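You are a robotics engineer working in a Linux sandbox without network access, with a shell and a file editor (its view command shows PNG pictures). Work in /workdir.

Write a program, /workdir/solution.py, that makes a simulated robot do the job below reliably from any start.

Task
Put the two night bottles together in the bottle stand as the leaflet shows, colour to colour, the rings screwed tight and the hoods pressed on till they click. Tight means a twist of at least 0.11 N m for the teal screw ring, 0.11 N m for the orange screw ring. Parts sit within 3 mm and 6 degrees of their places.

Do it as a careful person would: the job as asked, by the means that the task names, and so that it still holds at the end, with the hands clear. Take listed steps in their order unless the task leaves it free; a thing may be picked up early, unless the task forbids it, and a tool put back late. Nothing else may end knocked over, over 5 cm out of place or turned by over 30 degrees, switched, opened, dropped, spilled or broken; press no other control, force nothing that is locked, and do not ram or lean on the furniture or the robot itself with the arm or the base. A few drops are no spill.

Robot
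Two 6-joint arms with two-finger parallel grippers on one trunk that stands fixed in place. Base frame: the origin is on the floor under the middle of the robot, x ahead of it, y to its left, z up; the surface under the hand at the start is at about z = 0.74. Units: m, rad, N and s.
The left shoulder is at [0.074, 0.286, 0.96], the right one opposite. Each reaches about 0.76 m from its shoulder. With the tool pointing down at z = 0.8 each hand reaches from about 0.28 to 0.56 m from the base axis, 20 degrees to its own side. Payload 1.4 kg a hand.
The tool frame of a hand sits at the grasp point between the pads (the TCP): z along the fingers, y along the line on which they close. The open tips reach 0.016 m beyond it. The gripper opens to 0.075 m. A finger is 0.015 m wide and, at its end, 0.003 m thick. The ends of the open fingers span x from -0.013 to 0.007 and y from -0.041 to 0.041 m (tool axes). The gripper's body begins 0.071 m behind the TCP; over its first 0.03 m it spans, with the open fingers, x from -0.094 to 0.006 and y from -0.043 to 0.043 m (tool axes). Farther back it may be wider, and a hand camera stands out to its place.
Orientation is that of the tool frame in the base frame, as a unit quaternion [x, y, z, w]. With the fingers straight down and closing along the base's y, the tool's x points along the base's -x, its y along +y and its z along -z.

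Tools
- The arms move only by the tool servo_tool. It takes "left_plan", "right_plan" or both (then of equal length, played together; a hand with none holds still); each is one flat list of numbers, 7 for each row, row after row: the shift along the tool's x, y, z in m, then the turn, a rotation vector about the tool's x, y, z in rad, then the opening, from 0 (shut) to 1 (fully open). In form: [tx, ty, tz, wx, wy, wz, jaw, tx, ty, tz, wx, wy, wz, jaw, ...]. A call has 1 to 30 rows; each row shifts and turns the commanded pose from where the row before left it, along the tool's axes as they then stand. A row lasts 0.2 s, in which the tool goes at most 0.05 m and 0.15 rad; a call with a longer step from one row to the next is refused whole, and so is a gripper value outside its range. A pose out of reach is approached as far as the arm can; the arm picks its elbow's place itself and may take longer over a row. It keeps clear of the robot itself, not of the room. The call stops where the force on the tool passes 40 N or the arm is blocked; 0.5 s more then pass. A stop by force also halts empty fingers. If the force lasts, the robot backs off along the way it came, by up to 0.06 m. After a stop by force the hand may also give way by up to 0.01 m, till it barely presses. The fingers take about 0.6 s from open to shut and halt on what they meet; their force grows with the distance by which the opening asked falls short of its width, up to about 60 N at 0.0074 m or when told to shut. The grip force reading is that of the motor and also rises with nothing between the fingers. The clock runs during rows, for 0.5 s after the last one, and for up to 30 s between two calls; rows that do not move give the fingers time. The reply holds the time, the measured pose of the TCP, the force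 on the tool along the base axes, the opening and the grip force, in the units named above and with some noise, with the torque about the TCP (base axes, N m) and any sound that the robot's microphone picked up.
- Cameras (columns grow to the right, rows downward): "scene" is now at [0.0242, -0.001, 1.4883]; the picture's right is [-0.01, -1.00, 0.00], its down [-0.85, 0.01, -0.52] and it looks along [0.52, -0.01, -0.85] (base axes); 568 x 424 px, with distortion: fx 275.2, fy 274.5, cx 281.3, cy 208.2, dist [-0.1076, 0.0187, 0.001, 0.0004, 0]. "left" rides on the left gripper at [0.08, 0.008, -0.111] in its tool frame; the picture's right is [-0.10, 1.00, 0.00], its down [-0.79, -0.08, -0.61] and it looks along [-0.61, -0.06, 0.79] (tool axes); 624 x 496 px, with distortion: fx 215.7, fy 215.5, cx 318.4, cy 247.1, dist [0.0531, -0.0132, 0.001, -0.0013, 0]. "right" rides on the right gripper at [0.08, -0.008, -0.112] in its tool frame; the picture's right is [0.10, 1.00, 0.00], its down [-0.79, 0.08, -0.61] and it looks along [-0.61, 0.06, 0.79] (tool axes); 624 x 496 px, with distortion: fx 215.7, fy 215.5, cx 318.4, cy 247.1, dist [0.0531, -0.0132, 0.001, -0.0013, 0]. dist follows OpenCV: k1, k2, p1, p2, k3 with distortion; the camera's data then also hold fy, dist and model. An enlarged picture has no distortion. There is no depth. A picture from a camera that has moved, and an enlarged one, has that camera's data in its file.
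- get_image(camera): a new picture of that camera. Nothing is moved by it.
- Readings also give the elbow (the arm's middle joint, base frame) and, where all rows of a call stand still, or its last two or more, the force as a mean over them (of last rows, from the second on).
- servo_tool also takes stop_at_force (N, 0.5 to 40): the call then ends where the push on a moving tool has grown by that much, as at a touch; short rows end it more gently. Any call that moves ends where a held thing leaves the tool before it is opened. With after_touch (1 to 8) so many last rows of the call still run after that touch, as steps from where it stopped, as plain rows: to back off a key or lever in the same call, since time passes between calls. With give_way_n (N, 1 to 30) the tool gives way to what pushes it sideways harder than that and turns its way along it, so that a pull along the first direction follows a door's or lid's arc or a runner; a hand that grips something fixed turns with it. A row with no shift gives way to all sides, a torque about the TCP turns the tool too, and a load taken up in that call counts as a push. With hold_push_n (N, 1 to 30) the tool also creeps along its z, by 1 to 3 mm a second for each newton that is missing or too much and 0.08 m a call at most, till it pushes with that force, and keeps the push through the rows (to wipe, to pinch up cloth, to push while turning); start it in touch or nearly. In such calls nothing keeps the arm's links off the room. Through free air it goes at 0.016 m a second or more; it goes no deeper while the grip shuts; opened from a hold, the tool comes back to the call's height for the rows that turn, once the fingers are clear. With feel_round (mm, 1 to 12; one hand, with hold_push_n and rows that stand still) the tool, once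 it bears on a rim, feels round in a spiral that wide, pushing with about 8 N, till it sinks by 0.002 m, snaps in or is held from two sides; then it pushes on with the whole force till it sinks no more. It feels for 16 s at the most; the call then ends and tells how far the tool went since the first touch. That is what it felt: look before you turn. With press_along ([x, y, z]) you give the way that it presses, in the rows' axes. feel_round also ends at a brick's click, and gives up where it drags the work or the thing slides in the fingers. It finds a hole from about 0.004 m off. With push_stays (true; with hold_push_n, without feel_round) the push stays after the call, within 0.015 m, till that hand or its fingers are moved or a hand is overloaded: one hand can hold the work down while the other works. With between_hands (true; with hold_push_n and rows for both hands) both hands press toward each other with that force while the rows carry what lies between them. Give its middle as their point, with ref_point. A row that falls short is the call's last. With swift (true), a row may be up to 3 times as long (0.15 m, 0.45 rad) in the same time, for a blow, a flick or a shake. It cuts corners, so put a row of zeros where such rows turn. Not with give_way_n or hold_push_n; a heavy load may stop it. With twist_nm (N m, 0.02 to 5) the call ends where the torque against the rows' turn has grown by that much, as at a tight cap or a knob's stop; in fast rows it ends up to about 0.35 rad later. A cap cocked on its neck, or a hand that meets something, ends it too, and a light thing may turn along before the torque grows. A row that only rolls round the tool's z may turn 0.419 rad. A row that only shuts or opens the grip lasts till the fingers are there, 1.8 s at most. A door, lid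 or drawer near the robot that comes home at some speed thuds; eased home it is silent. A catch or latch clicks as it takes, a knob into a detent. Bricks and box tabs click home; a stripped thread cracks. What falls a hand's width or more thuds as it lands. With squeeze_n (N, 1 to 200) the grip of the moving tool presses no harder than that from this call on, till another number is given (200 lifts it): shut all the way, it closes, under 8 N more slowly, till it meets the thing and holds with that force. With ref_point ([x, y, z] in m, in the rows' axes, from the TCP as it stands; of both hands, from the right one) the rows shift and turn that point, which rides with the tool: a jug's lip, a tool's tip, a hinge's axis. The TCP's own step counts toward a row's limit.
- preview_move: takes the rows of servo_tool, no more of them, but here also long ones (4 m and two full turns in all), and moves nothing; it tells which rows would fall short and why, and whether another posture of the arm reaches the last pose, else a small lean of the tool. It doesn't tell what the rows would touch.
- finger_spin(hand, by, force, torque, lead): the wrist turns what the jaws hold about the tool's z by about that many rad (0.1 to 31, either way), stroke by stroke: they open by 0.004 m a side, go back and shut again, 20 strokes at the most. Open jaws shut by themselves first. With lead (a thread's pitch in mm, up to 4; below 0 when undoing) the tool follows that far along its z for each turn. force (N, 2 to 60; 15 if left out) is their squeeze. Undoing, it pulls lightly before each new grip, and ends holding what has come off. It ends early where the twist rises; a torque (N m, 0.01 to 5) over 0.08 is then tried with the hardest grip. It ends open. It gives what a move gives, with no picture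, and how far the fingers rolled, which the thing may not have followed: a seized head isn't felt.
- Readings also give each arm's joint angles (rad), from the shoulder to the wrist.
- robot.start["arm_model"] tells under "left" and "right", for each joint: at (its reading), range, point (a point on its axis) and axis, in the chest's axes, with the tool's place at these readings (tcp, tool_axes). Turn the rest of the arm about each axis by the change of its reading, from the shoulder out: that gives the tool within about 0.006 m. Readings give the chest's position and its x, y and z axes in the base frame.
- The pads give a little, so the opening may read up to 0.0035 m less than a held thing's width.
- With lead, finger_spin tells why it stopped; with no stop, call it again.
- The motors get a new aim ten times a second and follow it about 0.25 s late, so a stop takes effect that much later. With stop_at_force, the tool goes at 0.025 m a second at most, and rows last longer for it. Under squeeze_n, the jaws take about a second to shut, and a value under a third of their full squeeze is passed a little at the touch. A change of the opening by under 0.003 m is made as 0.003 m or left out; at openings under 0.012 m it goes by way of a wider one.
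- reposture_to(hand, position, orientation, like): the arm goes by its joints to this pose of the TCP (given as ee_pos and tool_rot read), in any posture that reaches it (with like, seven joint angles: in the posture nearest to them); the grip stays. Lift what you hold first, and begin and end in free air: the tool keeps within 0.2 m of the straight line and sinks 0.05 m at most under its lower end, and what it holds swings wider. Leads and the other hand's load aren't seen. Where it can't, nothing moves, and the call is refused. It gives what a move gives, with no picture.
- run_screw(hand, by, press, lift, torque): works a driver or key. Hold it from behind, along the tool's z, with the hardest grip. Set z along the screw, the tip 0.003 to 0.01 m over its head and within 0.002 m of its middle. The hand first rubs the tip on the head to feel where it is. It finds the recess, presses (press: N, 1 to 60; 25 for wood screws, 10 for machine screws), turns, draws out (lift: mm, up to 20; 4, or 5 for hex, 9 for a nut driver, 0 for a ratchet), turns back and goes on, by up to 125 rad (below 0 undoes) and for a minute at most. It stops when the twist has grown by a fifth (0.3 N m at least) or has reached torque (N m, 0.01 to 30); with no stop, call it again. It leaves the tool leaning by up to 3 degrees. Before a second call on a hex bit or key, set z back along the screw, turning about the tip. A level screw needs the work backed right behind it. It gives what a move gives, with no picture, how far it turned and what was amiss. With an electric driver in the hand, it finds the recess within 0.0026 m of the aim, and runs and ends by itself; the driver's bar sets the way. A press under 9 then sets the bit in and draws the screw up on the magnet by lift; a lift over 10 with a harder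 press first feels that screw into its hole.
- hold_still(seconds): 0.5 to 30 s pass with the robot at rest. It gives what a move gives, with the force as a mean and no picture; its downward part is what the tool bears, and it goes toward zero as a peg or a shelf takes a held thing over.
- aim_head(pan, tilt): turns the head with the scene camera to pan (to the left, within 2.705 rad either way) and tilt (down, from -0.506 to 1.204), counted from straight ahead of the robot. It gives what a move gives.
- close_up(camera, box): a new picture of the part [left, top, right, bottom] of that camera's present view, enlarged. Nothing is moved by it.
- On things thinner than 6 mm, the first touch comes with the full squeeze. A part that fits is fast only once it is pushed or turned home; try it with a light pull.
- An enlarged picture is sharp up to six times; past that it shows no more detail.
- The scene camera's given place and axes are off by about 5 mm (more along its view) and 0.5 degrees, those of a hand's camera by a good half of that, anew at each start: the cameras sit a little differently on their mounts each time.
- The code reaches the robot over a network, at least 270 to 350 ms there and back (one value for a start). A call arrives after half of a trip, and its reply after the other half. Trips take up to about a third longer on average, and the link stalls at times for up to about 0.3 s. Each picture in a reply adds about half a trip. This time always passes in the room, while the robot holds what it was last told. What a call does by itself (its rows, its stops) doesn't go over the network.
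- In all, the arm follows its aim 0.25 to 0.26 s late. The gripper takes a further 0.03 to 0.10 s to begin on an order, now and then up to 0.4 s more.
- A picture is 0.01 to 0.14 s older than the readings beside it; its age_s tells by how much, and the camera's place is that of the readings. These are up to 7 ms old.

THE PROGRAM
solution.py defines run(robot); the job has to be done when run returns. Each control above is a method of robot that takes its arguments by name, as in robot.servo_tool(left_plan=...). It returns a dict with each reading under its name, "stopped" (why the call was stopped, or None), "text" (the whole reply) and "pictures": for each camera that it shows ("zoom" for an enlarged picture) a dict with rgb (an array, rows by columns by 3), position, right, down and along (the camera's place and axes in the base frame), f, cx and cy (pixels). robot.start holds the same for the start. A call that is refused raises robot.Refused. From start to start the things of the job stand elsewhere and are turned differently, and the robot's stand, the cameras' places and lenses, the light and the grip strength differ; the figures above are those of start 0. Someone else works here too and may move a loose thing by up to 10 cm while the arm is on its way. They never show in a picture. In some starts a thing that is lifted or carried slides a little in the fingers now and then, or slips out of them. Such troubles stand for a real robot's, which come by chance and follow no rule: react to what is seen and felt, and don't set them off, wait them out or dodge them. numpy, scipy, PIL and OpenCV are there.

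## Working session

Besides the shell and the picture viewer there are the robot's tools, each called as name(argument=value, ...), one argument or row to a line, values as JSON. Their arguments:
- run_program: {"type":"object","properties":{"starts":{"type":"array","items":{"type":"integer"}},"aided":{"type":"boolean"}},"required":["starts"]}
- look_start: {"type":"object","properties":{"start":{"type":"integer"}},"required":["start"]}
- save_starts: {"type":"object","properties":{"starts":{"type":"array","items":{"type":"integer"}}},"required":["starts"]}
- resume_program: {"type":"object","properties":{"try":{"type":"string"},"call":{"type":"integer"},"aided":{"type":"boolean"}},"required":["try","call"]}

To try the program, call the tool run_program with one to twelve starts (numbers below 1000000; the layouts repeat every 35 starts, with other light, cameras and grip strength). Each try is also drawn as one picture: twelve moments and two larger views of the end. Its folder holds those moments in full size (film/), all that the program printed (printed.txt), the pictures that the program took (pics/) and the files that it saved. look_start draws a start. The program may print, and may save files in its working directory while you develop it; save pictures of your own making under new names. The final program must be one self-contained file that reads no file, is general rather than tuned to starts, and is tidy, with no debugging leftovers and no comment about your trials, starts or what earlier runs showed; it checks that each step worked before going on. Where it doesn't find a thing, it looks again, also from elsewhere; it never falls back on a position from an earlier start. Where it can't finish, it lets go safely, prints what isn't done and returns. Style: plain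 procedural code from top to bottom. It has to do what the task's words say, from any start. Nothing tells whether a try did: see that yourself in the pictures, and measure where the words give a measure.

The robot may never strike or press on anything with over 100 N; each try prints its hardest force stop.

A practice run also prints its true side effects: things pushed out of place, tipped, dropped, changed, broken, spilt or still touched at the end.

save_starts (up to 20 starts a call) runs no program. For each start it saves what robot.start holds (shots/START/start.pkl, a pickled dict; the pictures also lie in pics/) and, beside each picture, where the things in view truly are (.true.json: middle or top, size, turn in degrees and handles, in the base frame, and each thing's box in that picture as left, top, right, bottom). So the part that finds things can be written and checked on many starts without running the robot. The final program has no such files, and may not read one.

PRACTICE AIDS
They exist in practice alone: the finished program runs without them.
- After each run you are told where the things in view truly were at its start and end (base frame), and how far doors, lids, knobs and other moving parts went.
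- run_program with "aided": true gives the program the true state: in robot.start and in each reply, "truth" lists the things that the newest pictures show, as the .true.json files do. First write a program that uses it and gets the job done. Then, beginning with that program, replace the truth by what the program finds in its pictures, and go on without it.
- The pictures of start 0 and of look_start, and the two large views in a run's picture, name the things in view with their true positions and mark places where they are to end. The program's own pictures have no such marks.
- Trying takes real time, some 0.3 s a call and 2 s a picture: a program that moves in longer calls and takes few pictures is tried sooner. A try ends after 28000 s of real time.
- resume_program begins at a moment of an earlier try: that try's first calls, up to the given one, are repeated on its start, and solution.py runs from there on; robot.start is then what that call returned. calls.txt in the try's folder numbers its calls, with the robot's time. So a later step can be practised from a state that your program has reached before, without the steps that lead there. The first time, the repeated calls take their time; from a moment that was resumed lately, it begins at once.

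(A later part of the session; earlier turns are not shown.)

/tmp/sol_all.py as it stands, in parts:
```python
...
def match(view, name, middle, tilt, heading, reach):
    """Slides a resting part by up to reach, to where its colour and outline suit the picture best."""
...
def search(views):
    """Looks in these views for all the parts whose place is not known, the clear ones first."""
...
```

```bash
cd /workdir; cat > dev/width1.py <<'E'
import re,glob,collections
D=collections.defaultdict(list)
for f in sorted(glob.glob('/workdir/runs/0[23]*/log.txt')):
    grip=None;held=False;m=[]
    for l in open(f):
        a=re.match(r'#\d+ pick \w+ \w+ (left|right) (.*) lean',l)
        if a: hand,grip=a.groups();held=False;m=[]
        if ' strokes ' in l: grip=None
        if grip is None: continue
        if re.search(r'jaws 0 F',l): held=True
        elif re.search(r'jaws [1-9]',l):
            if held and len(m)>2: D[grip].append((min(m),f.split('/')[-2],l.split()[0]))
            held=False;m=[]
        o=re.search(r' o (0\.\d+)/',l)
        if held and o and not ('travel' in l and hand not in l) : m.append(float(o.group(1)))
for g,v in D.items():
    v.sort();print(g,len(v),v[:7],'median',v[len(v)//2][0])
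E
python dev/width1.py; sed -n '/no longer/,+12p' runs/036_start136/log.txt | cut -c1-240 | head -70
```

```text
bottle 122 [(0.0504, '032_start86', '#61'), (0.0504, '034_start123', '#109'), (0.0504, '034_start123', '#55'), (0.0505, '027_start12', '#55'), (0.0505, '036_start128', '#114'), (0.0506, '027_start19', '#123'), (0.0506, '034_start121', '#59')] median 0.0515
tube 126 [(0.0, '027_start11', '#185'), (0.0, '027_start16', '#139'), (0.0, '030_start18', '#137'), (0.0, '030_start21', '#187'), (0.0, '030_start27', '#146'), (0.0, '034_start126', '#152'), (0.0207, '036_start138', '#166')] median 0.0212
teat 118 [(0.0229, '030_start10', '#283'), (0.0231, '036_start134', '#294'), (0.0236, '030_start8', '#328'), (0.0237, '032_start31', '#264'), (0.0237, '036_start132', '#263'), (0.0237, '036_start132', '#307'), (0.0239, '032_start86', '#269')] median 0.0257
ring 120 [(0.0092, '036_start129', '#404'), (0.0132, '027_start17', '#460'), (0.0156, '027_start3', '#502'), (0.0161, '027_start3', '#473'), (0.0281, '027_start5', '#318'), (0.0485, '034_start124', '#367'), (0.0485, '036_start138', '#548')] median 0.0498
hood 115 [(0.0493, '027_start26', '#729'), (0.0493, '030_start13', '#596'), (0.0493, '030_start20', '#644'), (0.0494, '036_start128', '#631'), (0.0495, '034_start113', '#626'), (0.0495, '035_start125', '#638'), (0.0496, '030_start20', '#588')] median 0.0509
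tube's stem 15 [(0.0, '027_start16', '#464'), (0.0, '036_start147', '#178'), (0.0089, '027_start16', '#435'), (0.0099, '027_start16', '#166'), (0.0099, '027_start16', '#252'), (0.0099, '027_start16', '#312'), (0.0099, '027_start16', '#341')] median 0.0099
tube's end 3 [(0.0101, '030_start25', '#222'), (0.0105, '034_start114', '#207'), (0.0106, '027_start9', '#213')] median 0.0105
ring's rim 1 [(0.0554, '029_start5', '#506')] median 0.0554
#33 PRINT no longer in the same place: teal tube
#33   unload from [444.0, 171.0, 930.0] F [3.7, -1.3, 0.1] T [-0.03, 0.01, -0.04] o 0.0521/21.6
#33   unloaded [444.0, 171.0, 930.0] F [3.7, -1.3, 0.1] T [-0.03, 0.01, -0.04] o 0.0521/21.6
#36 CHECKPOINT next teal bottle t 76.0 cpu 9
#37  travel left [250.0, 500.0, 1000.0] miss [-0.6, -2.1, -0.8] F [3.1, 2.5, 1.3] T [0.05, -0.04, 0.04] o 0.0521/21.7
#38  travel right [250.0, -500.0, 1000.0] miss [-3.0, 1.0, 2.0] F [0.8, -1.4, -1.0] T [0.03, -0.04, 0.06] o 0.0749/0.1
#42  check scene thoo:0.62/0 osoc:0.76/0 tsoc:0.74/0 obot:0.90/0 otea:0.84/0 trin:0.71/0 missing ['teal tube']
#42  check scene ttea:0.81/0 thoo:0.67/0 orin:0.79/0 otub:0.75/0 osoc:0.74/0 tsoc:0.75/0 ohoo:0.82/0 obot:0.87/0 trin:0.70/0 missing ['teal tube']
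#42  check scene ttea:0.83/0 orin:0.79/0 otub:0.79/0 osoc:0.67/0 ohoo:0.85/0 obot:0.87/0 missing ['teal tube']
#42   found teal tube [337.6, -5.9, 779.5] tilt 0 true [347, -16, 779] t0 est-true [-9.4, 10.1, 0.5]
#42   found teal sleeve [558.3, 76.5, 777.0] tilt 0 
#42   found orange sleeve [558.4, 143.5, 777.0] tilt 0 
#42  search scene missing []
#46 PRINT no longer in the same place: orange tube
#46   unload from [443.2, 167.2, 931.9] F [-0.4, 0.1, 0.4] T [0.04, 0.06, -0.06] o 0.0521/21.7
#46   unloaded [443.2, 167.2, 931.9] F [-0.4, 0.1, 0.4] T [0.04, 0.06, -0.06] o 0.0521/21.7
#49 CHECKPOINT next teal bottle t 107.8 cpu 13
#50  travel left [250.0, 500.0, 1000.0] miss [-1.0, -1.6, 0.2] F [2.4, 1.7, 0.1] T [0.02, 0.03, 0.03] o 0.0521/21.0
#51  travel right [250.0, -500.0, 1000.0] miss [-3.7, 0.5, 1.3] F [2.2, -1.9, 0.2] T [0.0, -0.06, 0.04] o 0.0749/0.0
#55  check scene ttub:0.81/0 thoo:0.64/0 osoc:0.75/0 tsoc:0.73/0 obot:0.90/0 otea:0.85/0 trin:0.69/0 missing ['orange tube']
#55  check scene ttub:0.89/0 ttea:0.81/0 thoo:0.69/0 orin:0.78/0 osoc:0.74/0 tsoc:0.73/0 ohoo:0.83/0 obot:0.89/0 trin:0.70/0 missing ['orange tube']
#55  check scene ttub:0.85/0 ttea:0.84/0 orin:0.78/0 osoc:0.68/0 ohoo:0.83/0 obot:0.88/0 missing ['orange tube']
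#55   found orange tube [479.6, -71.8, 779.5] tilt 0 true [491, -83, 779] t0 est-true [-11.4, 11.2, 0.5]
#55   found teal sleeve [558.1, 76.9, 777.0] tilt 0 
#55   found orange sleeve [558.2, 143.7, 777.0] tilt 0 
#55  search scene missing []
#149 PRINT no longer in the same place: orange ring
#149   unload from [447.1, 157.4, 927.0] F [-1.1, 0.3, -0.1] T [-0.04, 0.01, 0.06] o 0.0518/20.5
#149   unloaded [447.1, 157.4, 927.0] F [-1.1, 0.3, -0.1] T [-0.04, 0.01, 0.06] o 0.0518/20.5
#152 CHECKPOINT next teal bottle t 334.3 cpu 34
#153  travel left [250.0, 500.0, 1000.0] miss [-2.0, -2.2, -0.0] F [3.0, 2.6, 1.4] T [0.04, 0.01, -0.06] o 0.0518/21.0
#154  travel right [250.0, -500.0, 1000.0] miss [0.3, 3.3, 0.5] F [-2.9, 2.3, -2.0] T [-0.05, -0.03, -0.06] o 0.0749/0.0
#158  check scene ttub:0.87/0 obot:0.91/1 thoo:0.64/0 osoc:0.75/1 tsoc:0.74/0 tsle:0.80/0 osle:0.87/1 otea:0.84/0 trin:0.74/0 missing ['orange ring']
#158  check scene ttub:0.85/0 ttea:0.81/0 obot:0.92/1 thoo:0.70/0 otub:0.73/0 osoc:0.73/1 tsoc:0.74/0 tsle:0.83/2 osle:0.84/2 ohoo:0.81/0 trin:0.71/0 missing ['orange ring']
#158  check scene ttub:0.85/0 ttea:0.81/0 obot:0.84/0 otub:0.79/0 osoc:0.67/1 ohoo:0.82/0 missing ['orange ring']
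#158   found orange ring [365.7, -181.8, 748.5] tilt 0 true [375, -193, 748] t0 est-true [-9.3, 11.2, 0.5]
#158  search scene missing []
#158 seat teal bottle cost 0.3
#159  travel left [449.7, 164.2, 927.8] miss [2.1, 3.5, -2.1] F [-5.8, 2.5, -1.6] T [-0.05, 0.04, 0.06] o 0.0518/21.3
```

```bash
cd /workdir; sed -n '1,/#160 /p' runs/036_start136/log.txt | grep -E "found|PRINT|check (left|right)|pick|seat|CHECKP|travel" | cut -c1-260 | head -90
```

```text
#2  travel left [250.0, 450.0, 1000.0] miss [-2.6, 0.4, -0.1] F [2.6, 2.1, 1.6] T [0.08, 0.0, 0.07] o 0.0749/0.1
#4  travel right [250.0, -450.0, 1000.0] miss [-1.4, 1.4, 0.2] F [2.4, -1.5, 0.8] T [-0.05, -0.02, -0.05] o 0.0749/0.1
#5 CHECKPOINT next teal bottle t 10.4 cpu 1
#6  travel left [250.0, 500.0, 1000.0] miss [-0.3, -1.4, -1.7] F [-2.8, -2.0, -2.1] T [0.06, 0.02, 0.03] o 0.0749/0.1
#7  travel right [250.0, -500.0, 1000.0] miss [-0.3, 1.7, -0.1] F [-2.7, 2.4, -2.0] T [-0.03, -0.04, -0.07] o 0.0749/0.1
#11   found teal socket [447.4, 164.8, 758.0] tilt 0 
#11   found orange socket [446.9, 53.7, 758.0] tilt 0 
#11   found orange hood [531.9, -162.0, 767.0] tilt 0 true [551, -175, 767] t0 est-true [-19.1, 13.0, -0.0]
#11   found teal hood [255.1, 299.3, 767.0] tilt 0 true [266, 292, 767] t0 est-true [-10.9, 7.3, -0.0]
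#11   found orange ring [362.1, -180.6, 748.5] tilt 0 true [375, -193, 748] t0 est-true [-12.9, 12.4, 0.5]
#11   found teal ring [530.9, 333.9, 748.5] tilt 0 true [542, 325, 748] t0 est-true [-11.1, 8.9, 0.5]
#11   found teal tube [335.9, -5.5, 779.5] tilt 0 true [347, -16, 779] t0 est-true [-11.1, 10.5, 0.5]
#11   found orange tube [477.2, -72.1, 779.5] tilt 0 true [491, -83, 779] t0 est-true [-13.8, 10.9, 0.5]
#11   found teal teat [341.3, -95.9, 759.0] tilt 0 true [353, -108, 759] t0 est-true [-11.7, 12.1, -0.0]
#11   found orange teat [437.1, 430.2, 759.0] tilt 0 true [446, 421, 759] t0 est-true [-8.9, 9.2, -0.0]
#11   found orange bottle [605.2, -28.6, 790.0] tilt 0 true [619, -39, 790] t0 est-true [-13.8, 10.4, -0.0]
#11   found teal bottle [576.4, 237.5, 790.0] tilt 0 true [588, 229, 790] t0 est-true [-11.6, 8.5, 0.0]
#11   found teal sleeve [556.5, 76.3, 777.0] tilt 0 
#11   found orange sleeve [558.4, 143.7, 777.0] tilt 0 
#11 pick teal bottle left bottle lean 20 az 350 cost 1.0 open 75.0
#12  travel left [573.6, 238.4, 875.3] miss [-1.0, -1.1, -1.5] F [-2.8, 0.2, 0.5] T [0.07, 0.02, -0.04] o 0.0749/0.0
#13  check left tbot:0.81/2 trin:0.66/2 osle:0.73/4 tsle:0.70/6 obot:0.81/1 missing []
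#29 seat teal bottle cost 0.3
#30  travel left [447.3, 165.9, 929.8] miss [1.5, -1.2, 0.2] F [5.0, -1.4, 0.5] T [-0.04, 0.08, -0.06] o 0.0521/22.2
#31  check left tsoc:0.71/0 osoc:0.75/0 ttub:0.78/0 trin:0.73/0 otub:0.92/1 ttea:0.89/0 obot:0.90/0 orin:0.74/0 ohoo:0.73/4 missing []
#32  travel right [445.4, -90.4, 940.0] miss [2.9, 1.8, 0.5] F [0.2, 0.2, 1.2] T [-0.08, 0.1, -0.07] o 0.0749/0.0
#33  check right otub:0.26/10! obot:0.44/7 ttub:0.20/9! osoc:0.26/8! tsle:0.14/5! osle:0.27/6! tsoc:0.28/4! thoo:0.66/3 trin:0.23/5! otea:0.35/4 missing ['teal tube']
#33 PRINT no longer in the same place: teal tube
#36 CHECKPOINT next teal bottle t 76.0 cpu 9
#37  travel left [250.0, 500.0, 1000.0] miss [-0.6, -2.1, -0.8] F [3.1, 2.5, 1.3] T [0.05, -0.04, 0.04] o 0.0521/21.7
#38  travel right [250.0, -500.0, 1000.0] miss [-3.0, 1.0, 2.0] F [0.8, -1.4, -1.0] T [0.03, -0.04, 0.06] o 0.0749/0.1
#42   found teal tube [337.6, -5.9, 779.5] tilt 0 true [347, -16, 779] t0 est-true [-9.4, 10.1, 0.5]
#42   found teal sleeve [558.3, 76.5, 777.0] tilt 0 
#42   found orange sleeve [558.4, 143.5, 777.0] tilt 0 
#42 seat teal bottle cost 0.3
#43  travel left [447.5, 166.0, 929.8] miss [2.5, -0.2, -1.9] F [-1.7, 0.5, 0.3] T [0.01, 0.07, -0.08] o 0.0521/21.6
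#44  check left tsoc:0.72/0 osoc:0.74/0 ttub:0.80/0 trin:0.68/0 otub:0.91/1 ttea:0.88/0 obot:0.92/0 orin:0.68/0 ohoo:0.76/4 missing []
#45  travel right [445.2, -93.9, 940.0] miss [1.7, 1.1, 0.4] F [-0.6, -0.0, 1.5] T [-0.08, 0.06, -0.09] o 0.0749/0.0
#46  check right otub:0.17/1! obot:0.43/1 ttub:0.43/9! osoc:0.36/3! tsle:0.16/0! osle:0.20/0! tsoc:0.52/24 thoo:0.14/0! trin:0.30/7! otea:0.30/0 missing ['orange tube']
#46 PRINT no longer in the same place: orange tube
#49 CHECKPOINT next teal bottle t 107.8 cpu 13
#50  travel left [250.0, 500.0, 1000.0] miss [-1.0, -1.6, 0.2] F [2.4, 1.7, 0.1] T [0.02, 0.03, 0.03] o 0.0521/21.0
#51  travel right [250.0, -500.0, 1000.0] miss [-3.7, 0.5, 1.3] F [2.2, -1.9, 0.2] T [0.0, -0.06, 0.04] o 0.0749/0.0
#55   found orange tube [479.6, -71.8, 779.5] tilt 0 true [491, -83, 779] t0 est-true [-11.4, 11.2, 0.5]
#55   found teal sleeve [558.1, 76.9, 777.0] tilt 0 
#55   found orange sleeve [558.2, 143.7, 777.0] tilt 0 
#56  travel left [377.7, 300.0, 929.8] miss [0.7, 0.9, -0.5] F [4.0, 0.1, 0.4] T [-0.04, 0.01, -0.06] o 0.0521/21.8
#57  check left otea:0.86/0 tsoc:0.73/0 trin:0.76/0 osoc:0.75/0 osle:0.70/0 tsle:0.66/0 otub:0.81/1 obot:0.83/0 ohoo:0.59/4 missing []
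#73 CHECKPOINT next teal bottle t 166.6 cpu 22
#74  travel left [250.0, 500.0, 1000.0] miss [-0.8, -0.0, 2.3] F [-0.0, 0.2, -1.6] T [0.0, -0.03, 0.06] o 0.0679/0.1
#78   found teal bottle [382.6, 300.9, 790.0] tilt 0 true [391, 292, 790] t0 est-true [-8.4, 8.9, -0.0]
#78 pick orange bottle right bottle lean 43 az 50 cost 2.2 open 75.0
#79  travel right [603.3, -33.1, 874.2] miss [2.4, 1.8, 1.2] F [-8.1, -3.0, -0.4] T [-0.03, 0.06, 0.01] o 0.0749/0.1
#80  check right obot:0.83/2 osoc:0.81/4 tsle:0.53/0 osle:0.63/0 tsoc:0.82/0 tbot:0.68/0 trin:0.59/1 otea:0.85/0 missing []
#95 seat orange bottle cost 0.9
#96  travel right [445.3, 49.0, 925.8] miss [3.2, 3.1, 2.9] F [4.7, 3.9, 0.3] T [-0.04, 0.05, 0.05] o 0.0523/22.4
#97  check right osoc:0.70/1 tsle:0.63/4 tsoc:0.75/1 tbot:0.85/1 thoo:0.54/12 trin:0.61/3 otea:0.92/2 missing []
#98  travel left [320.8, 281.7, 940.0] miss [1.8, -1.3, 0.9] F [2.5, 0.9, 0.8] T [0.0, 0.1, 0.07] o 0.0749/0.1
#99  check left thoo:0.72/0 tbot:0.79/3 trin:0.66/9 tsoc:0.84/0 osle:0.82/0 osoc:0.83/1 ttub:0.86/3 tsle:0.82/1 ttea:0.93/0 otub:0.82/1 orin:0.77/0 ohoo:0.68/2 missing []
#126 CHECKPOINT next teal bottle t 269.2 cpu 32
#126 pick teal bottle left bottle lean 0 az 0 cost 0.4 open 75.0
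#127  travel left [250.0, 500.0, 1000.0] miss [-1.3, 2.1, -0.5] F [-3.1, -2.1, -2.0] T [-0.06, -0.06, -0.04] o 0.0749/0.0
#129  travel right [250.0, -500.0, 1000.0] miss [-1.2, -2.5, 0.7] F [-2.6, 2.7, -1.7] T [0.07, 0.05, -0.05] o 0.0684/0.1
#130  travel left [383.0, 299.5, 874.0] miss [1.5, 1.0, -3.5] F [-0.4, 0.0, 1.6] T [-0.07, 0.04, -0.06] o 0.0749/0.0
#131  check left tbot:0.90/0 thoo:0.81/1 otea:0.86/0 tsoc:0.76/1 trin:0.70/0 obot:0.82/0 osoc:0.68/1 otub:0.79/5 ohoo:0.41/2 missing []
#145 seat teal bottle cost 0.3
#146  travel left [449.6, 164.5, 927.8] miss [-0.5, 4.6, -1.3] F [-4.6, 2.1, -0.9] T [0.01, -0.02, 0.03] o 0.0518/20.7
#147  check left tsoc:0.62/1 osle:0.72/1 tsle:0.70/3 thoo:0.53/0 otub:0.87/1 orin:0.61/0 missing []
#148  travel right [193.3, -53.8, 940.0] miss [2.0, 2.8, 0.0] F [1.4, 2.2, 1.4] T [-0.04, 0.02, 0.03] o 0.0749/0.1
#149  check right ttea:0.31/11 ttub:0.86/12 orin:0.24/8! otub:0.32/5! obot:0.66/10 osoc:0.67/5 ohoo:0.63/31! thoo:0.52/26 tsoc:0.87/7 tsle:0.72/5 trin:0.67/2 otea:0.87/2 missing ['orange ring']
#149 PRINT no longer in the same place: orange ring
#152 CHECKPOINT next teal bottle t 334.3 cpu 34
#153  travel left [250.0, 500.0, 1000.0] miss [-2.0, -2.2, -0.0] F [3.0, 2.6, 1.4] T [0.04, 0.01, -0.06] o 0.0518/21.0
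#154  travel right [250.0, -500.0, 1000.0] miss [0.3, 3.3, 0.5] F [-2.9, 2.3, -2.0] T [-0.05, -0.03, -0.06] o 0.0749/0.0
#158   found orange ring [365.7, -181.8, 748.5] tilt 0 true [375, -193, 748] t0 est-true [-9.3, 11.2, 0.5]
#158 seat teal bottle cost 0.3
#159  travel left [449.7, 164.2, 927.8] miss [2.1, 3.5, -2.1] F [-5.8, 2.5, -1.6] T [-0.05, 0.04, 0.06] o 0.0518/21.3
#160  check left tsoc:0.62/0 osle:0.70/1 tsle:0.65/2 thoo:0.54/1 otub:0.91/0 orin:0.60/0 missing []
```

```bash
cd /workdir; cat src/e_search.py; cat src/b_vision.py
```

```text
# ---------------------------------------------------------------- searching the table

def ramp(x, low, high):
    return np.clip((x - low) / (high - low), 0, 1)


def table_grid(x, y, step):
    return np.stack(np.meshgrid(np.arange(*x, step), np.arange(*y, step), [TABLE], indexing="ij"), -1)[:, :, 0]


def material_maps(view):
    """How much each pixel looks like each material, judged against the colour of the table."""
    logs = np.log(view.rgb + 8)
    grid = table_grid((0.28, 0.72), (-0.55, 0.55), 0.01).reshape(-1, 3)
    grid = grid[in_picture(view, grid)]
    red, green, blue = np.moveaxis(logs - np.median(sample(logs, project(view, grid)[None])[0], axis=0), -1, 0)
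    cold, bluish = ramp(green - red, 0.35, 0.5), ramp(blue - green, 0.4, 0.5)
    maps = {"blue": cold * bluish, "teal": cold * (1 - bluish), "orange": ramp(red - blue, 0.15, 0.3),
            "pale": ramp(blue - red, 0.12, 0.24) * (1 - cold) * ramp(green, 0.0, 0.2)}
    for colour in COLOURS:
        maps[f"{colour} glass"] = cv2.morphologyEx(maps["pale"] + maps[colour], cv2.MORPH_CLOSE, np.ones((4, 4)))
    return maps


def evidence(view, kind, colour=None):
    """Where the picture shows the material of a part, and where nothing else explains the picture."""
    material = {"tube": "blue", "teat": "pale", "sleeve": "pale", "bottle": f"{colour} glass"}.get(kind, colour)
    free = view.free if material in ("blue", colour) else view.free * view.off_plates
    return view.maps[material] * free, free


def find_leaflet(view):
    """Finds the leaflet's lower edge, a long pale line on the table. Returns its middle and axes."""
    grid = table_grid((0.5, 1.0), (-0.65, 0.65), 0.004)
    pale = sample(material_maps(view)["pale"], project(view, grid))
    cells = np.stack(np.mgrid[-30:31, -62:63], -1) * 0.004
    found = []
    for yaw in np.radians(np.arange(-24, 25)):
        R = rot(UP * yaw)
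        depth, across = np.moveaxis(np.abs(cells @ R[:2, :2] - [0.008, 0]), -1, 0)
        inner = (depth < 0.008) & (across < LEAFLET[1] / 2)
        outer = (depth < 0.024) & (across < LEAFLET[1] / 2 + 0.016) & ~inner & (cells @ R[:2, 0] < 0.016)
        score = cv2.filter2D(pale, -1, inner / inner.sum() - outer / outer.sum())[10:95]
        found.append((score.max(), grid[10:95].reshape(-1, 3)[score.argmax()], R))
    return max(found, key=lambda f: f[0])[1:]


def resting(kind, middle, tilt, heading):
    """The pose of a part that rests on the table with its middle over this point."""
    shape = SHAPES[kind]
    R = rot(np.array([-np.sin(heading), np.cos(heading), 0]) * tilt)
    foot = middle - R[:, 2] * shape.height / 2
    return np.r_[foot[:2], TABLE - (shape.skin @ R[2]).min() * (tilt > 0)], R


def silhouette(view, skin, p, R):
    """Pixels that a thing covers, pixels just outside it, and the spacing of both."""
    cell = 0.002 * view.f[0] / np.linalg.norm(p - view.p)
    uv = project(view, p + skin @ R.T) / cell
    corner = uv.min(0) - 4
    mask = np.zeros((uv.max(0) - corner + 5).astype(int), np.uint8)
    mask[tuple((uv - corner + 0.5).astype(int).T)] = 1
    mask = cv2.morphologyEx(mask, cv2.MORPH_CLOSE, np.ones((2, 2)))
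    rim = cv2.dilate(mask, np.ones((5, 5))) > cv2.dilate(mask, np.ones((3, 3)))
    return [(np.argwhere(cells) + corner - 0.5) * cell for cells in (cv2.erode(mask, np.ones((3, 3))), rim)] + [cell]


def claim(view, name):
    """Marks the pixels of a known part as explained."""
    p, R, _ = frame(name)
    if in_picture(view, p, -60):
        inside, _, cell = silhouette(view, SHAPES[S.parts[name].kind].skin, p, R)
        for u, v in inside:
            cv2.circle(view.free, (round(u), round(v)), round(2 * cell), 0, -1)
    kind = S.parts[name].kind
    if kind in PLATES and plate_pose(kind) and in_picture(view, p, -200):
        p, R = plate_pose(kind)
        corners = np.array([(x, y, z) for x in (-0.5, 0.5) for y in (-0.5, 0.5) for z in (0, 1)]) * PLATES[kind][:3]
        cv2.fillConvexPoly(view.off_plates, cv2.convexHull(project(view, p + corners @ R.T).astype(np.int32)), 0)


def cover(view, material, free, skin, p, R, reach, least_seen=0.5):
    """Slides a thing by up to reach. Returns the shifts, in m and in pixels, and how well each suits its colour."""
    shifts = np.stack(np.mgrid[-8:9, -8:9, :1], -1).reshape(-1, 3) * reach / 8
    middle = p + R @ skin.mean(0)
    pixels = (project(view, middle + shifts) - project(view, middle))[:, None]
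    inside, outside = (cells[::len(cells) // 120 + 1] + pixels for cells in silhouette(view, skin, p, R)[:2])
    fill = sample(material, inside).mean(1) / np.maximum(sample(free, inside).mean(1), least_seen)
    return shifts, pixels, fill - sample(material, outside).mean(1)


def match(view, name, middle, tilt, heading, reach):
    """Slides a resting part by up to reach, to where its colour and outline suit the picture best."""
    kind = S.parts[name].kind
    p, R = resting(kind, middle, tilt, heading)
    result = SimpleNamespace(score=0.0, view=view, name=name, middle=middle, tilt=tilt, heading=heading)
    points, tangents, _ = visible_outline(view, name, p, R)
    if len(points) >= 20:
        every = len(points) // 80 + 1
        uv, normal, _ = outline_in_picture(view, points[::every], tangents[::every])
        shifts, pixels, score = cover(view, *evidence(view, kind, S.parts[name].colour), SHAPES[kind].skin, p, R, reach)
        score *= 0.4 + 0.6 * np.minimum(edge_strength(view, uv + pixels, normal[None]) / 0.05, 1).mean(1)
        result.score, result.middle = score.max(), middle + shifts[score.argmax()]
    return result


def patches(view, material, height, radius):
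    """Points at this height over the table where the picture shows a patch of the material."""
    grid = table_grid(*TABLE_AREA, 0.004) + UP * height
    mass = sample(material, project(view, grid)) * in_picture(view, grid)
    mass = cv2.GaussianBlur(mass, (0, 0), radius * 150) - cv2.GaussianBlur(mass, (0, 0), radius * 450)
    peaks = (mass == cv2.dilate(mass, np.ones((9, 9)))) & (mass > 0.15)
    return grid[peaks][np.argsort(-mass[peaks])[:6]]


def find_holder(views):
    """Finds the tube holder by its pale silhouette, and notes its two sleeves."""
    length, width, thickness, _ = PLATES["sleeve"]
    plate = np.mgrid[-length / 2:length / 2:0.002, -width / 2:width / 2:0.002, :thickness:3j].reshape(3, -1).T
    sleeves = np.array([[-0.03, 0, 0], [0.03, 0, 0]])
    skin = np.vstack([plate, *(SHAPES["sleeve"].skin + at for at in sleeves)])
    found = [(0.0,)]
    for view in views:
        material, free = evidence(view, "sleeve")
        for peak in patches(view, material, 0.01, 0.04):
            for heading in np.radians(np.arange(0, 180, 7.5)):
                p, R = peak - UP * 0.01, rot(UP * heading)
                shifts, _, score = cover(view, material, free, skin, p, R, 0.024, least_seen=0.9)
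                found.append((score.max(), p + shifts[score.argmax()], R, view))
    best = max(found, key=lambda f: f[0])
    if best[0] > 0.65:
        for colour, at in zip(COLOURS, sleeves):
            accept(f"{colour} sleeve", best[1] + best[2] @ at, np.eye(3), best[3], views)


def refine(guess):
    for reach, swing in ((0.008, 0.14), (0.003, 0.06)):
        guess = max((match(guess.view, guess.name, guess.middle, guess.tilt, guess.heading + turn, reach)
                     for turn in ((-swing, 0, swing) if np.sin(guess.tilt) > 0.1 else (0,))), key=lambda g: g.score)
    return guess


def guesses(view, name, tilts):
    """The best match of a part at each unexplained patch of its colour, for each tilt."""
    kind, found = S.parts[name].kind, []
    for tilt in np.radians(tilts):
        p, R = resting(kind, np.zeros(3), tilt, 0)
        height = p[2] - TABLE + R[2, 2] * SHAPES[kind].height * (0.8 if kind == "tube" else 0.5)
        for peak in patches(view, evidence(view, kind, S.parts[name].colour)[0], height, SHAPES[kind].radius):
            headings = np.arange(16 if np.sin(tilt) > 0.1 else 1) * np.pi / 8
            best = max((match(view, name, peak, tilt, heading, 0.028) for heading in headings), key=lambda g: g.score)
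            if best.score > 0.25:
                found.append(refine(best))
    return found


def put_resting(name, p, R):
    lying = abs(R[2, 2]) < 0.99
    put_part(name, None, p, [0.006, 0.006] + ([0.003, 0.08, 0.08] if lying else [0.0003, 0.003, 0.003]), R)


def accept(name, p, R, view, views):
    """Notes a part that was found in one of the views, and marks it as explained in all of them."""
    put_resting(name, p, R)
    observe(view, [name])
    for other in views:
        claim(aim(other), name)


def merit(guess):
    """Weighs a guess by its colour match and by how closely its outline can be fitted."""
    put_resting(guess.name, *resting(S.parts[guess.name].kind, guess.middle, guess.tilt, guess.heading))
    fit = fit_part(guess.view, guess.name)
    S.parts[guess.name].known = False
    return guess.score + (fit.quality if fit else 0) - (0.1 if guess.tilt else 0)


def socket_spots(view, socket, twin):
    """Where a socket may be: beside its twin if that is known, else under any patch of its colour."""
    if S.parts[twin].known:
        return [frame(twin)[0] + rot(UP * angle)[:, 0] * SOCKETS_APART for angle in np.radians(np.arange(0, 360, 8))]
    material = evidence(view, "socket", S.parts[socket].colour)[0]
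    return [guess.middle for guess in guesses(view, socket, (0,))] + \
        [peak for height in (0.105, 0.13) for peak in patches(view, material, height, 0.028)]


def find_stack(views):
    """Finds one socket that is partly hidden by what stands in it, by the outlines of all those parts."""
    before, sockets, found = (S.x, S.P), [f"{colour} socket" for colour in COLOURS], [(0.0,)]
    for view, (socket, twin) in product(views, (sockets, sockets[::-1])):
        stack = stack_of(socket)
        for spot in socket_spots(aim(view), socket, twin) if stack[1:] and not S.parts[socket].known else ():
            put_resting(socket, np.r_[spot[:2], TABLE], np.eye(3))
            observe(view, stack)
            fits = [fit for fit in (fit_part(view, name) for name in stack) if fit]
            score = sum(fit.quality * fit.count for fit in fits) / (40 + sum(fit.count for fit in fits))
            found.append((score, socket, frame(socket)[0], view))
            S.x, S.P, S.parts[socket].known = before[0].copy(), before[1].copy(), False
    best = max(found, key=lambda f: f[0])
    if best[0] > 0.5:
        accept(*best[1:3], np.eye(3), best[3], views)


def search_kind(views, kind, tilts, least):
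    missing = [name for name, part in S.parts.items() if part.kind == kind and not part.known]
    found = [guess for view in views for name in missing for guess in guesses(view, name, tilts)]
    while found:
        best = max(found, key=lambda g: g.score)
        if best.score < least:
            break
        if len(tilts) > 1:
            best = max((g for g in found if g.name == best.name and g.score > best.score - 0.15), key=merit)
        accept(best.name, *resting(kind, best.middle, best.tilt, best.heading), best.view, views)
        found = [refine(g) if np.linalg.norm((g.middle - best.middle)[:2]) < 0.1 else g
                 for g in found if g.name != best.name]


def search(views):
    """Looks in these views for all the parts whose place is not known, the clear ones first."""
    for view in views:
        view.maps = material_maps(aim(view))
        view.free, view.off_plates = np.ones((2, *view.size[::-1]), np.float32)
        cv2.fillPoly(view.free, [project(view, leaflet_corners()).astype(np.int32)], 0)
        for name in S.parts:
            if located(name):
                claim(view, name)
    for _ in COLOURS:
        find_stack(views)
    for kind in ("socket", "hood", "ring", "tube", "teat", "bottle"):
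        search_kind(views, kind, (0,), 0.85)
    if plate_pose("sleeve") is None:
        find_holder(views)
    for kind in ("socket", "hood", "ring", "tube", "bottle", "teat"):
        search_kind(views, kind, (0, *TILTS.get(kind, ())), 0.6)


def plate_pose(kind):
    """The middle and the axes of the plate under the sockets or the sleeves; None if it is not known."""
    if not all(S.parts[f"{colour} {kind}"].known for colour in COLOURS):
        return None
    a, b = (frame(f"{colour} {kind}")[0] for colour in COLOURS)
    R = rot(UP * np.arctan2(b[1] - a[1], b[0] - a[0]))
    return (a + b) / 2 - R[:, 1] * (0.006 if kind == "socket" else 0), R


def leaflet_corners():
    p, R = S.leaflet
    return p + np.array([(LEAFLET[0] * up, LEAFLET[1] / 2 * side, LEAFLET[2] * up)
                         for up, side in ((0, 1), (0, -1), (1, -1), (1, 1))]) @ R.T
# ---------------------------------------------------------------- pictures

def make_view(camera, picture):
    """A picture with its camera model, as read, and its colour gradients."""
    u, _, vt = np.linalg.svd(np.stack([picture["right"], picture["down"], picture["along"]], -1))
    rgb = cv2.GaussianBlur(picture["rgb"].astype(np.float32), (0, 0), 0.8)
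    red, green, blue = np.moveaxis(rgb / np.float32(0.8 * np.median(rgb[::4, ::4]) + 40), -1, 0)
    opponent = np.dstack([(red + green + blue) * 0.23, (red - green) * 1.3, (red + green) / 2 - blue])
    return SimpleNamespace(
        camera=camera, read=(np.array(picture["position"], float), u @ vt), rgb=rgb,
        f=np.array([picture["f"], picture.get("fy", picture["f"])]), c=np.array([picture["cx"], picture["cy"]]),
        dist=np.array(picture.get("dist", np.zeros(5))), size=np.array(rgb.shape[1::-1]),
        gx=cv2.Sobel(opponent, cv2.CV_32F, 1, 0, scale=0.125), gy=cv2.Sobel(opponent, cv2.CV_32F, 0, 1, scale=0.125))


def project(view, X):
    Y = (X - view.p) @ view.R
    depth = np.maximum(Y[..., 2], 1e-3)
    x, y = Y[..., 0] / depth, Y[..., 1] / depth
    k1, k2, p1, p2, k3 = view.dist
    r2 = np.minimum(x * x + y * y, 4.0)
    k = 1 + r2 * (k1 + r2 * (k2 + r2 * k3))
    return np.stack([x * k + 2 * p1 * x * y + p2 * (r2 + 2 * x * x),
                     y * k + p1 * (r2 + 2 * y * y) + 2 * p2 * x * y], -1) * view.f + view.c


def in_picture(view, X, border=4):
    uv = project(view, X)
    return (unit(X - view.p) @ view.R[:, 2] > 0.5) & np.all((uv > border) & (uv < view.size - 1 - border), -1)


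def sample(image, uv):
    """Image values at pixels uv, an array of shape (rows, columns, 2)."""
    uv = uv.astype(np.float32)
    return cv2.remap(image, uv[..., 0], uv[..., 1], cv2.INTER_LINEAR)


def edge_strength(view, uv, normal):
    gradient = sample(view.gx, uv) * normal[..., :1] + sample(view.gy, uv) * normal[..., 1:]
    return np.sqrt(np.einsum("...i,...i", gradient, gradient))


def nearest_edges(view, uv, normal, reach):
    """For each outline point: how far along its normal the likeliest edge lies, and how clear it is."""
    steps = np.arange(-np.ceil(2.5 * reach + 1), np.ceil(2.5 * reach + 1) + 0.1, 0.5)
    g = edge_strength(view, uv[:, None] + normal[:, None] * steps[:, None], normal[:, None])
    peak = (g[:, 1:-1] >= g[:, :-2]) & (g[:, 1:-1] > g[:, 2:])
    score = peak * np.minimum(g[:, 1:-1], 0.06) * np.exp(-0.5 * (steps[1:-1] / reach) ** 2)
    best = score.argmax(1) + 1
    mass = np.exp(-0.5 * (steps - steps[best][:, None]) ** 2) * g ** 2
    clear = np.clip((g[np.arange(len(g)), best] - 0.008) / 0.025, 0, 1) * (score.max(1) > 0)
    return (mass * steps).sum(1) / (mass.sum(1) + 1e-12), clear


# ---------------------------------------------------------------- outlines of the parts

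def make_shape(kind):
    corners = np.array(PROFILES[kind], float) / 1000
    sides = np.diff(corners, axis=0)
    solid = np.zeros((440, 160), np.uint8)          # the cross-section, at 0.25 mm a cell
    cv2.fillPoly(solid, [np.round(corners * 64000).astype(np.int32)], 1, shift=4)
    skin = [(r * np.cos(a), r * np.sin(a), h) for corner, side in zip(corners, sides)
            for r, h in np.linspace(corner, corner + side, int(np.linalg.norm(side) / 0.002) + 1, endpoint=False)
            for a in np.linspace(0, 2 * np.pi, int(np.pi * r / 0.001) + 1, endpoint=False)]
    padded = np.pad(solid, ((160, 160), (0, 160)))
    outside, inside = (cv2.distanceTransform(cells, cv2.DIST_L2, 5)[::4, ::4] / 4000 for cells in (1 - padded, padded))
    return SimpleNamespace(distance=outside - inside,
                           corners=corners, sides=sides, skin=np.array(skin), normals=unit(sides[:, ::-1] * [1, -1]),
                           solid=cv2.erode(solid, np.ones((3, 3), np.uint8)) > 0,
                           lines=np.array(PRINTED_LINES.get(kind, [])) / 1000, clear=CLEAR_ABOVE.get(kind, 999) / 1000,
                           radius=corners[:, 0].max(), height=corners[:, 1].max())


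SHAPES = {kind: make_shape(kind) for kind in PROFILES}


def hidden_by(shape, points, eye):
    """Which points the shape hides from the eye; all in the shape's frame."""
    way = unit(eye - points)
    to_middle = UP * shape.height / 2 - points
    along = (to_middle * way).sum(-1)
    bound = np.hypot(shape.radius, shape.height / 2)
    near = (np.linalg.norm(np.cross(to_middle, way), axis=-1) < bound) & (along > -bound)
    steps = np.maximum(along[near, None] - bound, 0) + np.arange(0.0012, 2 * bound, 0.0012)
    Y = (points[near, None] + way[near, None] * steps[..., None]) * 4000
    r, h = (np.hypot(Y[..., 0], Y[..., 1]) + 0.8).astype(int), np.round(Y[..., 2]).astype(int)
    hidden = np.zeros(len(points), bool)
    hidden[near] = (shape.solid[np.clip(h, 0, 439), np.minimum(r, 159)] & (h >= 0)).any(1)
    return hidden


def outline(shape, eye, step):
    """Points and tangents of the silhouette and the creases that the eye sees, in the shape's frame."""
    distance, bearing = np.hypot(eye[0], eye[1]) + 1e-9, np.arctan2(eye[1], eye[0])
    rows = []                                       # radius, height, angle, tangent (out, round, up)
    for i, ((r, h), side, normal) in enumerate(zip(shape.corners, shape.sides, shape.normals)):
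        length = np.linalg.norm(side)
        if abs(normal[0]) > 1e-3 and length > 0.0012:
            cosine = (r - normal[1] * (eye[2] - h) / normal[0]) / distance
            count = max(1, int(length / step))
            if abs(cosine) < 1:
                rows += [(r + side[0] * t, h + side[1] * t, sign * np.arccos(cosine), side[0], 0, side[1])
                         for t in (np.arange(count) + 0.5) / count for sign in (1, -1)]
        if r > 0 and h < shape.clear:
            before = shape.normals[i - 1]
            angles = np.linspace(0, 2 * np.pi, max(8, int(2 * np.pi * r / step)), endpoint=False)
            a, b = (n[0] * (distance * np.cos(angles) - r) + n[1] * (eye[2] - h) > 0 for n in (before, normal))
            convex = before[0] * normal[1] > before[1] * normal[0]
            shown = ((a != b) & convex) | (a & b & (before @ normal < 0.75))
            rows += [(r, h, angle, 0, 1, 0) for angle in angles[shown]]
    rows += [(r, h, angle, 0, 1, 0) for r, h in shape.lines for angle in np.arange(-1.2, 1.2, step / r)]
    rows = np.array(rows)
    out = np.stack([np.cos(rows[:, 2] + bearing), np.sin(rows[:, 2] + bearing), np.zeros(len(rows))], -1)
    points = rows[:, :1] * out + rows[:, 1:2] * UP
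    tangents = unit(rows[:, 3:4] * out + rows[:, 4:5] * np.cross(UP, out) + rows[:, 5:] * UP)
    seen = ~hidden_by(shape, points, eye)
    return points[seen], tangents[seen]


def hidden_by_gripper(p, R, opening, points, eye, own_camera):
    """Which points a gripper at pose p, R hides from the eye."""
    start, end, margin = (points - p) @ R, (eye - p) @ R, 0.0015 if own_camera else 0.006
    hidden = np.zeros(len(points), bool)
    faces = gripper_faces(round(opening, 3))
    for piece in faces[:2] + faces[4:] if own_camera else faces:
        a, b = (at @ piece[:, :3].T + piece[:, 3] - margin for at in (start, end))
        t = a / (a - b + 1e-12)
        hidden |= np.where(a > b, t, 0).max(1) < np.minimum(np.where(a < b, t, 1).min(1), 1)
    return hidden


def hidden_by_arm(hand, points, eye, own_camera):
    """Which points a hand, or its arm, hides from the eye."""
    hidden = hidden_by_gripper(*frame(hand)[:2], S.reply[hand + "_opening"], points, eye, own_camera)
    if not own_camera:
        way = unit(eye - points)
        for ball in arm_balls(hand, S.arms[hand].joints):
            hidden |= (np.linalg.norm(np.cross(ball - points, way), axis=1) < 0.055) & \
                      (np.linalg.norm(ball - eye) < np.linalg.norm(points - eye, axis=1))
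    return hidden


def arm_balls(hand, q):
    """Centres of balls of about 5 cm radius that cover the arm from the shoulder to the wrist."""
    points, axes, _, _ = arm_frames(hand, q)
    return np.vstack([np.linspace(points[1], points[2], 6), np.linspace(points[2], points[3], 6)[1:],
                      (points[3] + points[4]) / 2, points[4] + 0.04 * SIDE[hand] * axes[4]])


def squash(name):
    """How the jaws deform a soft part that they hold."""
    part = S.parts[name]
    if not (part.known and part.parent in SIDE and part.kind in SOFT):
        return np.eye(3)
    across = frame(part.parent)[1][:, 1]
    share = np.clip((S.reply[part.parent + "_opening"] + 0.0004) / GRIPS[part.kind][1], 0.6, 1)
    return np.eye(3) - (1 - share) * np.outer(across, across)


def visible_outline(view, name, p, R):
    """The outline of a part at pose p, R, without what other things hide, and the share that is left."""
    shape = SHAPES[S.parts[name].kind]
    step = np.clip(4 * np.linalg.norm(p - view.p) / view.f[0], 0.0015, 0.004)
    M = squash(name) @ R
    points, tangents = outline(shape, np.linalg.solve(M, view.p - p), step)
    points, tangents = p + points @ M.T, tangents @ M.T
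    seen = in_picture(view, points)
    for other, part in S.parts.items():
        if other != name and located(other) and seen.any():
            po, Ro, _ = frame(other)
            seen[seen] = ~hidden_by(SHAPES[part.kind], (points[seen] - po) @ Ro, (view.p - po) @ Ro)
    for hand in SIDE:
        if seen.any():
            seen[seen] = ~hidden_by_arm(hand, points[seen], view.p, hand == view.camera)
    return points[seen], tangents[seen], seen.mean()


def outline_in_picture(view, points, tangents):
    """Pixels, edge normals, and each pixel's movement per twist of the points about the base origin."""
    uv = project(view, points)
    slope = np.stack([project(view, points + 1e-5 * axis) - uv for axis in np.eye(3)], -1) / 1e-5
    along = unit(np.einsum("nij,nj->ni", slope, tangents))
    return uv, along[:, ::-1] * [1, -1], np.concatenate([slope, np.cross(points[:, None], slope)], -1)


def best_shift(view, uv, normal, spread):
    """The shift of an outline, of covariance spread in pixels, that lays it best on the picture's edges."""
    reach = np.minimum(3.5 * np.sqrt(np.diag(spread)) + 1.5, 90)
    step = 1.5 if reach.max() < 45 else 2.2
    grid = np.stack(np.meshgrid(*(np.arange(-(r // step), r // step + 1) * step for r in reach)), -1).reshape(-1, 2)
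    cost = np.einsum("ni,ij,nj->n", grid, np.linalg.inv(spread + np.eye(2)), grid)
    grid, cost = grid[cost < 13], cost[cost < 13]
    every = max(1, len(uv) // 90)
    strength = edge_strength(view, uv[None, ::every] + grid[:, None], normal[None, ::every])
    return grid[np.argmax(np.minimum(strength / 0.05, 1).mean(1) - 0.004 * cost)]


def moved(twist, points, pivot):
    """Points after a twist about the base origin, applied as a true rotation about the pivot."""
    return pivot + twist[:3] + np.cross(twist[3:], pivot) + (points - pivot) @ rot(twist[3:]).T


def fit_outline(view, trace, pivot, spread):
    """Fits the outline trace(twist) to the picture, for a twist of prior covariance spread.

    Returns the twist, its information matrix and vector from the picture alone, and the share of
    the outline that lies on edges."""
    twist = np.zeros(6)
    points, tangents = trace(twist)
    if len(points) < 12:
        return None
    uv, normal, motion = outline_in_picture(view, points, tangents)
    middle = motion.mean(0)
    in_pixels = middle @ spread @ middle.T
    twist = spread @ middle.T @ np.linalg.solve(in_pixels + 0.25 * np.eye(2), best_shift(view, uv, normal, in_pixels))
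    rest = spread - spread @ middle.T @ np.linalg.solve(in_pixels + np.eye(2), middle @ spread)
    wide = np.clip(np.sqrt(np.einsum("nij,jk,nik->n", motion, rest, motion).max()), 1.5, 6)
    prior = np.linalg.inv(spread)
    for number, reach in enumerate(np.geomspace(wide, 1.0, 6)):
        if number in (0, 3):
            base = twist
            traced, tangents = trace(base)
            if len(traced) < 12:
                return None
        points = moved(twist - base, traced, pivot)
        uv, normal, motion = outline_in_picture(view, points, tangents)
        J = np.einsum("ni,nij->nj", normal, motion)
        offset, clear = nearest_edges(view, uv, normal, reach)
        target = offset + J @ twist
        for _ in range(4):
            weight = clear / (1 + ((target - J @ twist) / (0.7 * reach)) ** 2) ** 2 / max(1.0, reach / 1.5) ** 2
            H, b = J.T @ (J * weight[:, None]), J.T @ (weight * target)
            twist = np.linalg.solve(H + prior, b)
    return SimpleNamespace(twist=twist, H=H, b=b, count=len(points), uv=uv,
                           quality=np.mean(clear * (np.abs(target - J @ twist) < 1.0)))
```

```bash
cd /workdir; ls runs/036_start136/ | head -30; cat dev/loaded0.py; cat dev/st1.py; cat dev/ed.py
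```

```text
calls.txt
film
film.png
log.txt
o011.jpg
o013.jpg
o017.jpg
o020.jpg
o024.jpg
o031.jpg
o033.jpg
o042.jpg
o044.jpg
o046.jpg
o055.jpg
o057.jpg
o058.jpg
o078.jpg
o080.jpg
o083.jpg
o086.jpg
o090.jpg
o097.jpg
o099.jpg
o100.jpg
o101.jpg
o109.jpg
o110.jpg
o121.jpg
o122.jpg
"""collect scene zooms that show a loaded stand, with the state that precedes them"""
from load import *
import re
def pic(f):
    d=json.load(open(f[:-4]+'.json'));d['rgb']=cv2.imread(f)[...,::-1].copy();return d
def cases(prefixes):
    out=[]
    for pre in prefixes:
        for d in sorted(glob.glob(f'/workdir/runs/{pre}_*')):
            if not os.path.exists(d+'/log.txt'): continue
            calls=re.findall(r'^#(\d+) (get_image|close_up) (.*)$',open(d+'/texts.txt').read(),re.M)
            pics=[f for f in sorted(glob.glob(d+'/pics/*.png'),key=lambda f:int(f.split('/')[-1].split('_')[0])) if '/000_' not in f]
            if len(calls)!=len(pics): print('mismatch',d,len(calls),len(pics));continue
            P={int(c[0]):(c[1],c[2],f) for c,f in zip(calls,pics)}
            states=sorted(int(f.split('_')[-1][:-4]) for f in glob.glob(d+'/state_*.pkl'))
            for a,b in zip(states,states[1:]+[9999]):
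                z=[n for n in P if a<n<=min(b,a+9) and P[n][0]=='close_up' and "'scene'" in P[n][1]][:3]
                if z and a>20: out.append((d,a,[P[n][2] for n in z]))
    return out
if __name__=='__main__':
    C=cases(['032','034']);pickle.dump(C,open('/workdir/dev/loaded_cases.pkl','wb'));print(len(C))
    for d,a,f in C: print(d.split('/')[-1],a,len(f),end='; ')
from plan2 import *
def restore(run,n):
    S.__dict__.update(pickle.load(open(f'/workdir/runs/{run}/state_{n}.pkl','rb')))
if __name__=='__main__':
    restore(sys.argv[1],sys.argv[2])
    for n in S.parts: print(n,S.parts[n].parent,S.parts[n].known,np.round(frame(n)[0],3) if located(n) else '',np.round(frame(n)[1][:,2],2) if located(n) else '')
    show(sys.argv[3])
def sub(f,a,b):
    f='/workdir/'+f;s=open(f).read();assert s.count(a)==1,(f,a,s.count(a));open(f,'w').write(s.replace(a,b))
def between(f,a,b,new):
    f='/workdir/'+f;s=open(f).read();i=s.index(a);j=s.index(b,i+1) if b else len(s);open(f,'w').write(s[:i]+new+s[j:])
```

View /workdir/runs/036_start136/o033.jpg

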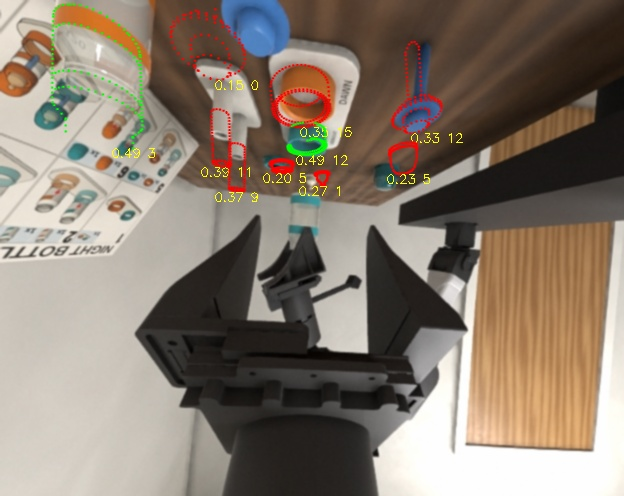

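```bash
cd /workdir; cat > dev/chk1.py <<'E'
import re,glob,numpy as np
R=[]
for f in sorted(glob.glob('/workdir/runs/03[0-9]*/log.txt')):
    for l in open(f):
        m=re.match(r'#(\d+)  check (left|right) (.*) missing (.*)',l)
        if m:
            q=[float(x) for x in re.findall(r':(\d\.\d+)/',m.group(3))]
            if q: R.append((np.mean(q),len(q),f.split('/')[-2],int(m.group(1)),m.group(2),m.group(4)))
R.sort();print(len(R))
for r in R[:45]: print('%.2f'%r[0],*r[1:])
E
python dev/chk1.py
```

```text
1700
0.30 10 036_start136 46 right ['orange tube']
0.31 10 036_start136 33 right ['teal tube']
0.34 11 030_start8 471 left []
0.39 4 036_start129 559 left []
0.41 1 030_start15 601 left []
0.42 4 036_start129 694 left ['teal ring']
0.44 4 036_start129 715 left []
0.46 4 036_start129 640 left []
0.46 4 036_start129 667 left []
0.46 1 036_start139 637 right []
0.47 4 036_start129 613 left []
0.47 4 036_start129 337 left []
0.47 4 036_start129 586 left []
0.48 11 036_start129 473 left ['teal ring']
0.49 3 034_start121 14 left []
0.49 11 036_start129 497 left []
0.50 1 034_start120 614 left []
0.50 1 036_start130 621 left []
0.50 3 030_start8 568 left []
0.50 11 030_start21 137 right []
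0.50 5 036_start129 395 left []
0.51 1 034_start118 558 left []
0.52 5 034_start126 71 right ['orange bottle']
0.52 1 032_start97 542 left []
0.53 4 034_start125 60 left ['orange bottle']
0.53 11 032_start8 466 left []
0.54 7 036_start132 13 left ['teal bottle']
0.54 1 032_start73 528 left []
0.55 2 030_start25 670 right []
0.56 6 030_start21 196 left ['orange tube']
0.56 12 036_start139 193 right []
0.56 11 036_start129 446 left []
0.56 11 036_start129 380 left []
0.57 7 036_start147 662 left []
0.57 1 036_start137 517 left []
0.57 11 034_start114 140 right []
0.57 9 036_start133 657 left []
0.58 3 030_start30 258 right []
0.58 3 030_start30 676 right []
0.58 12 032_start21 136 left []
0.58 2 034_start126 572 left []
0.58 3 032_start8 528 left []
0.58 8 036_start129 444 right []
0.58 8 032_start32 618 left []
0.58 3 030_start30 619 left []
```

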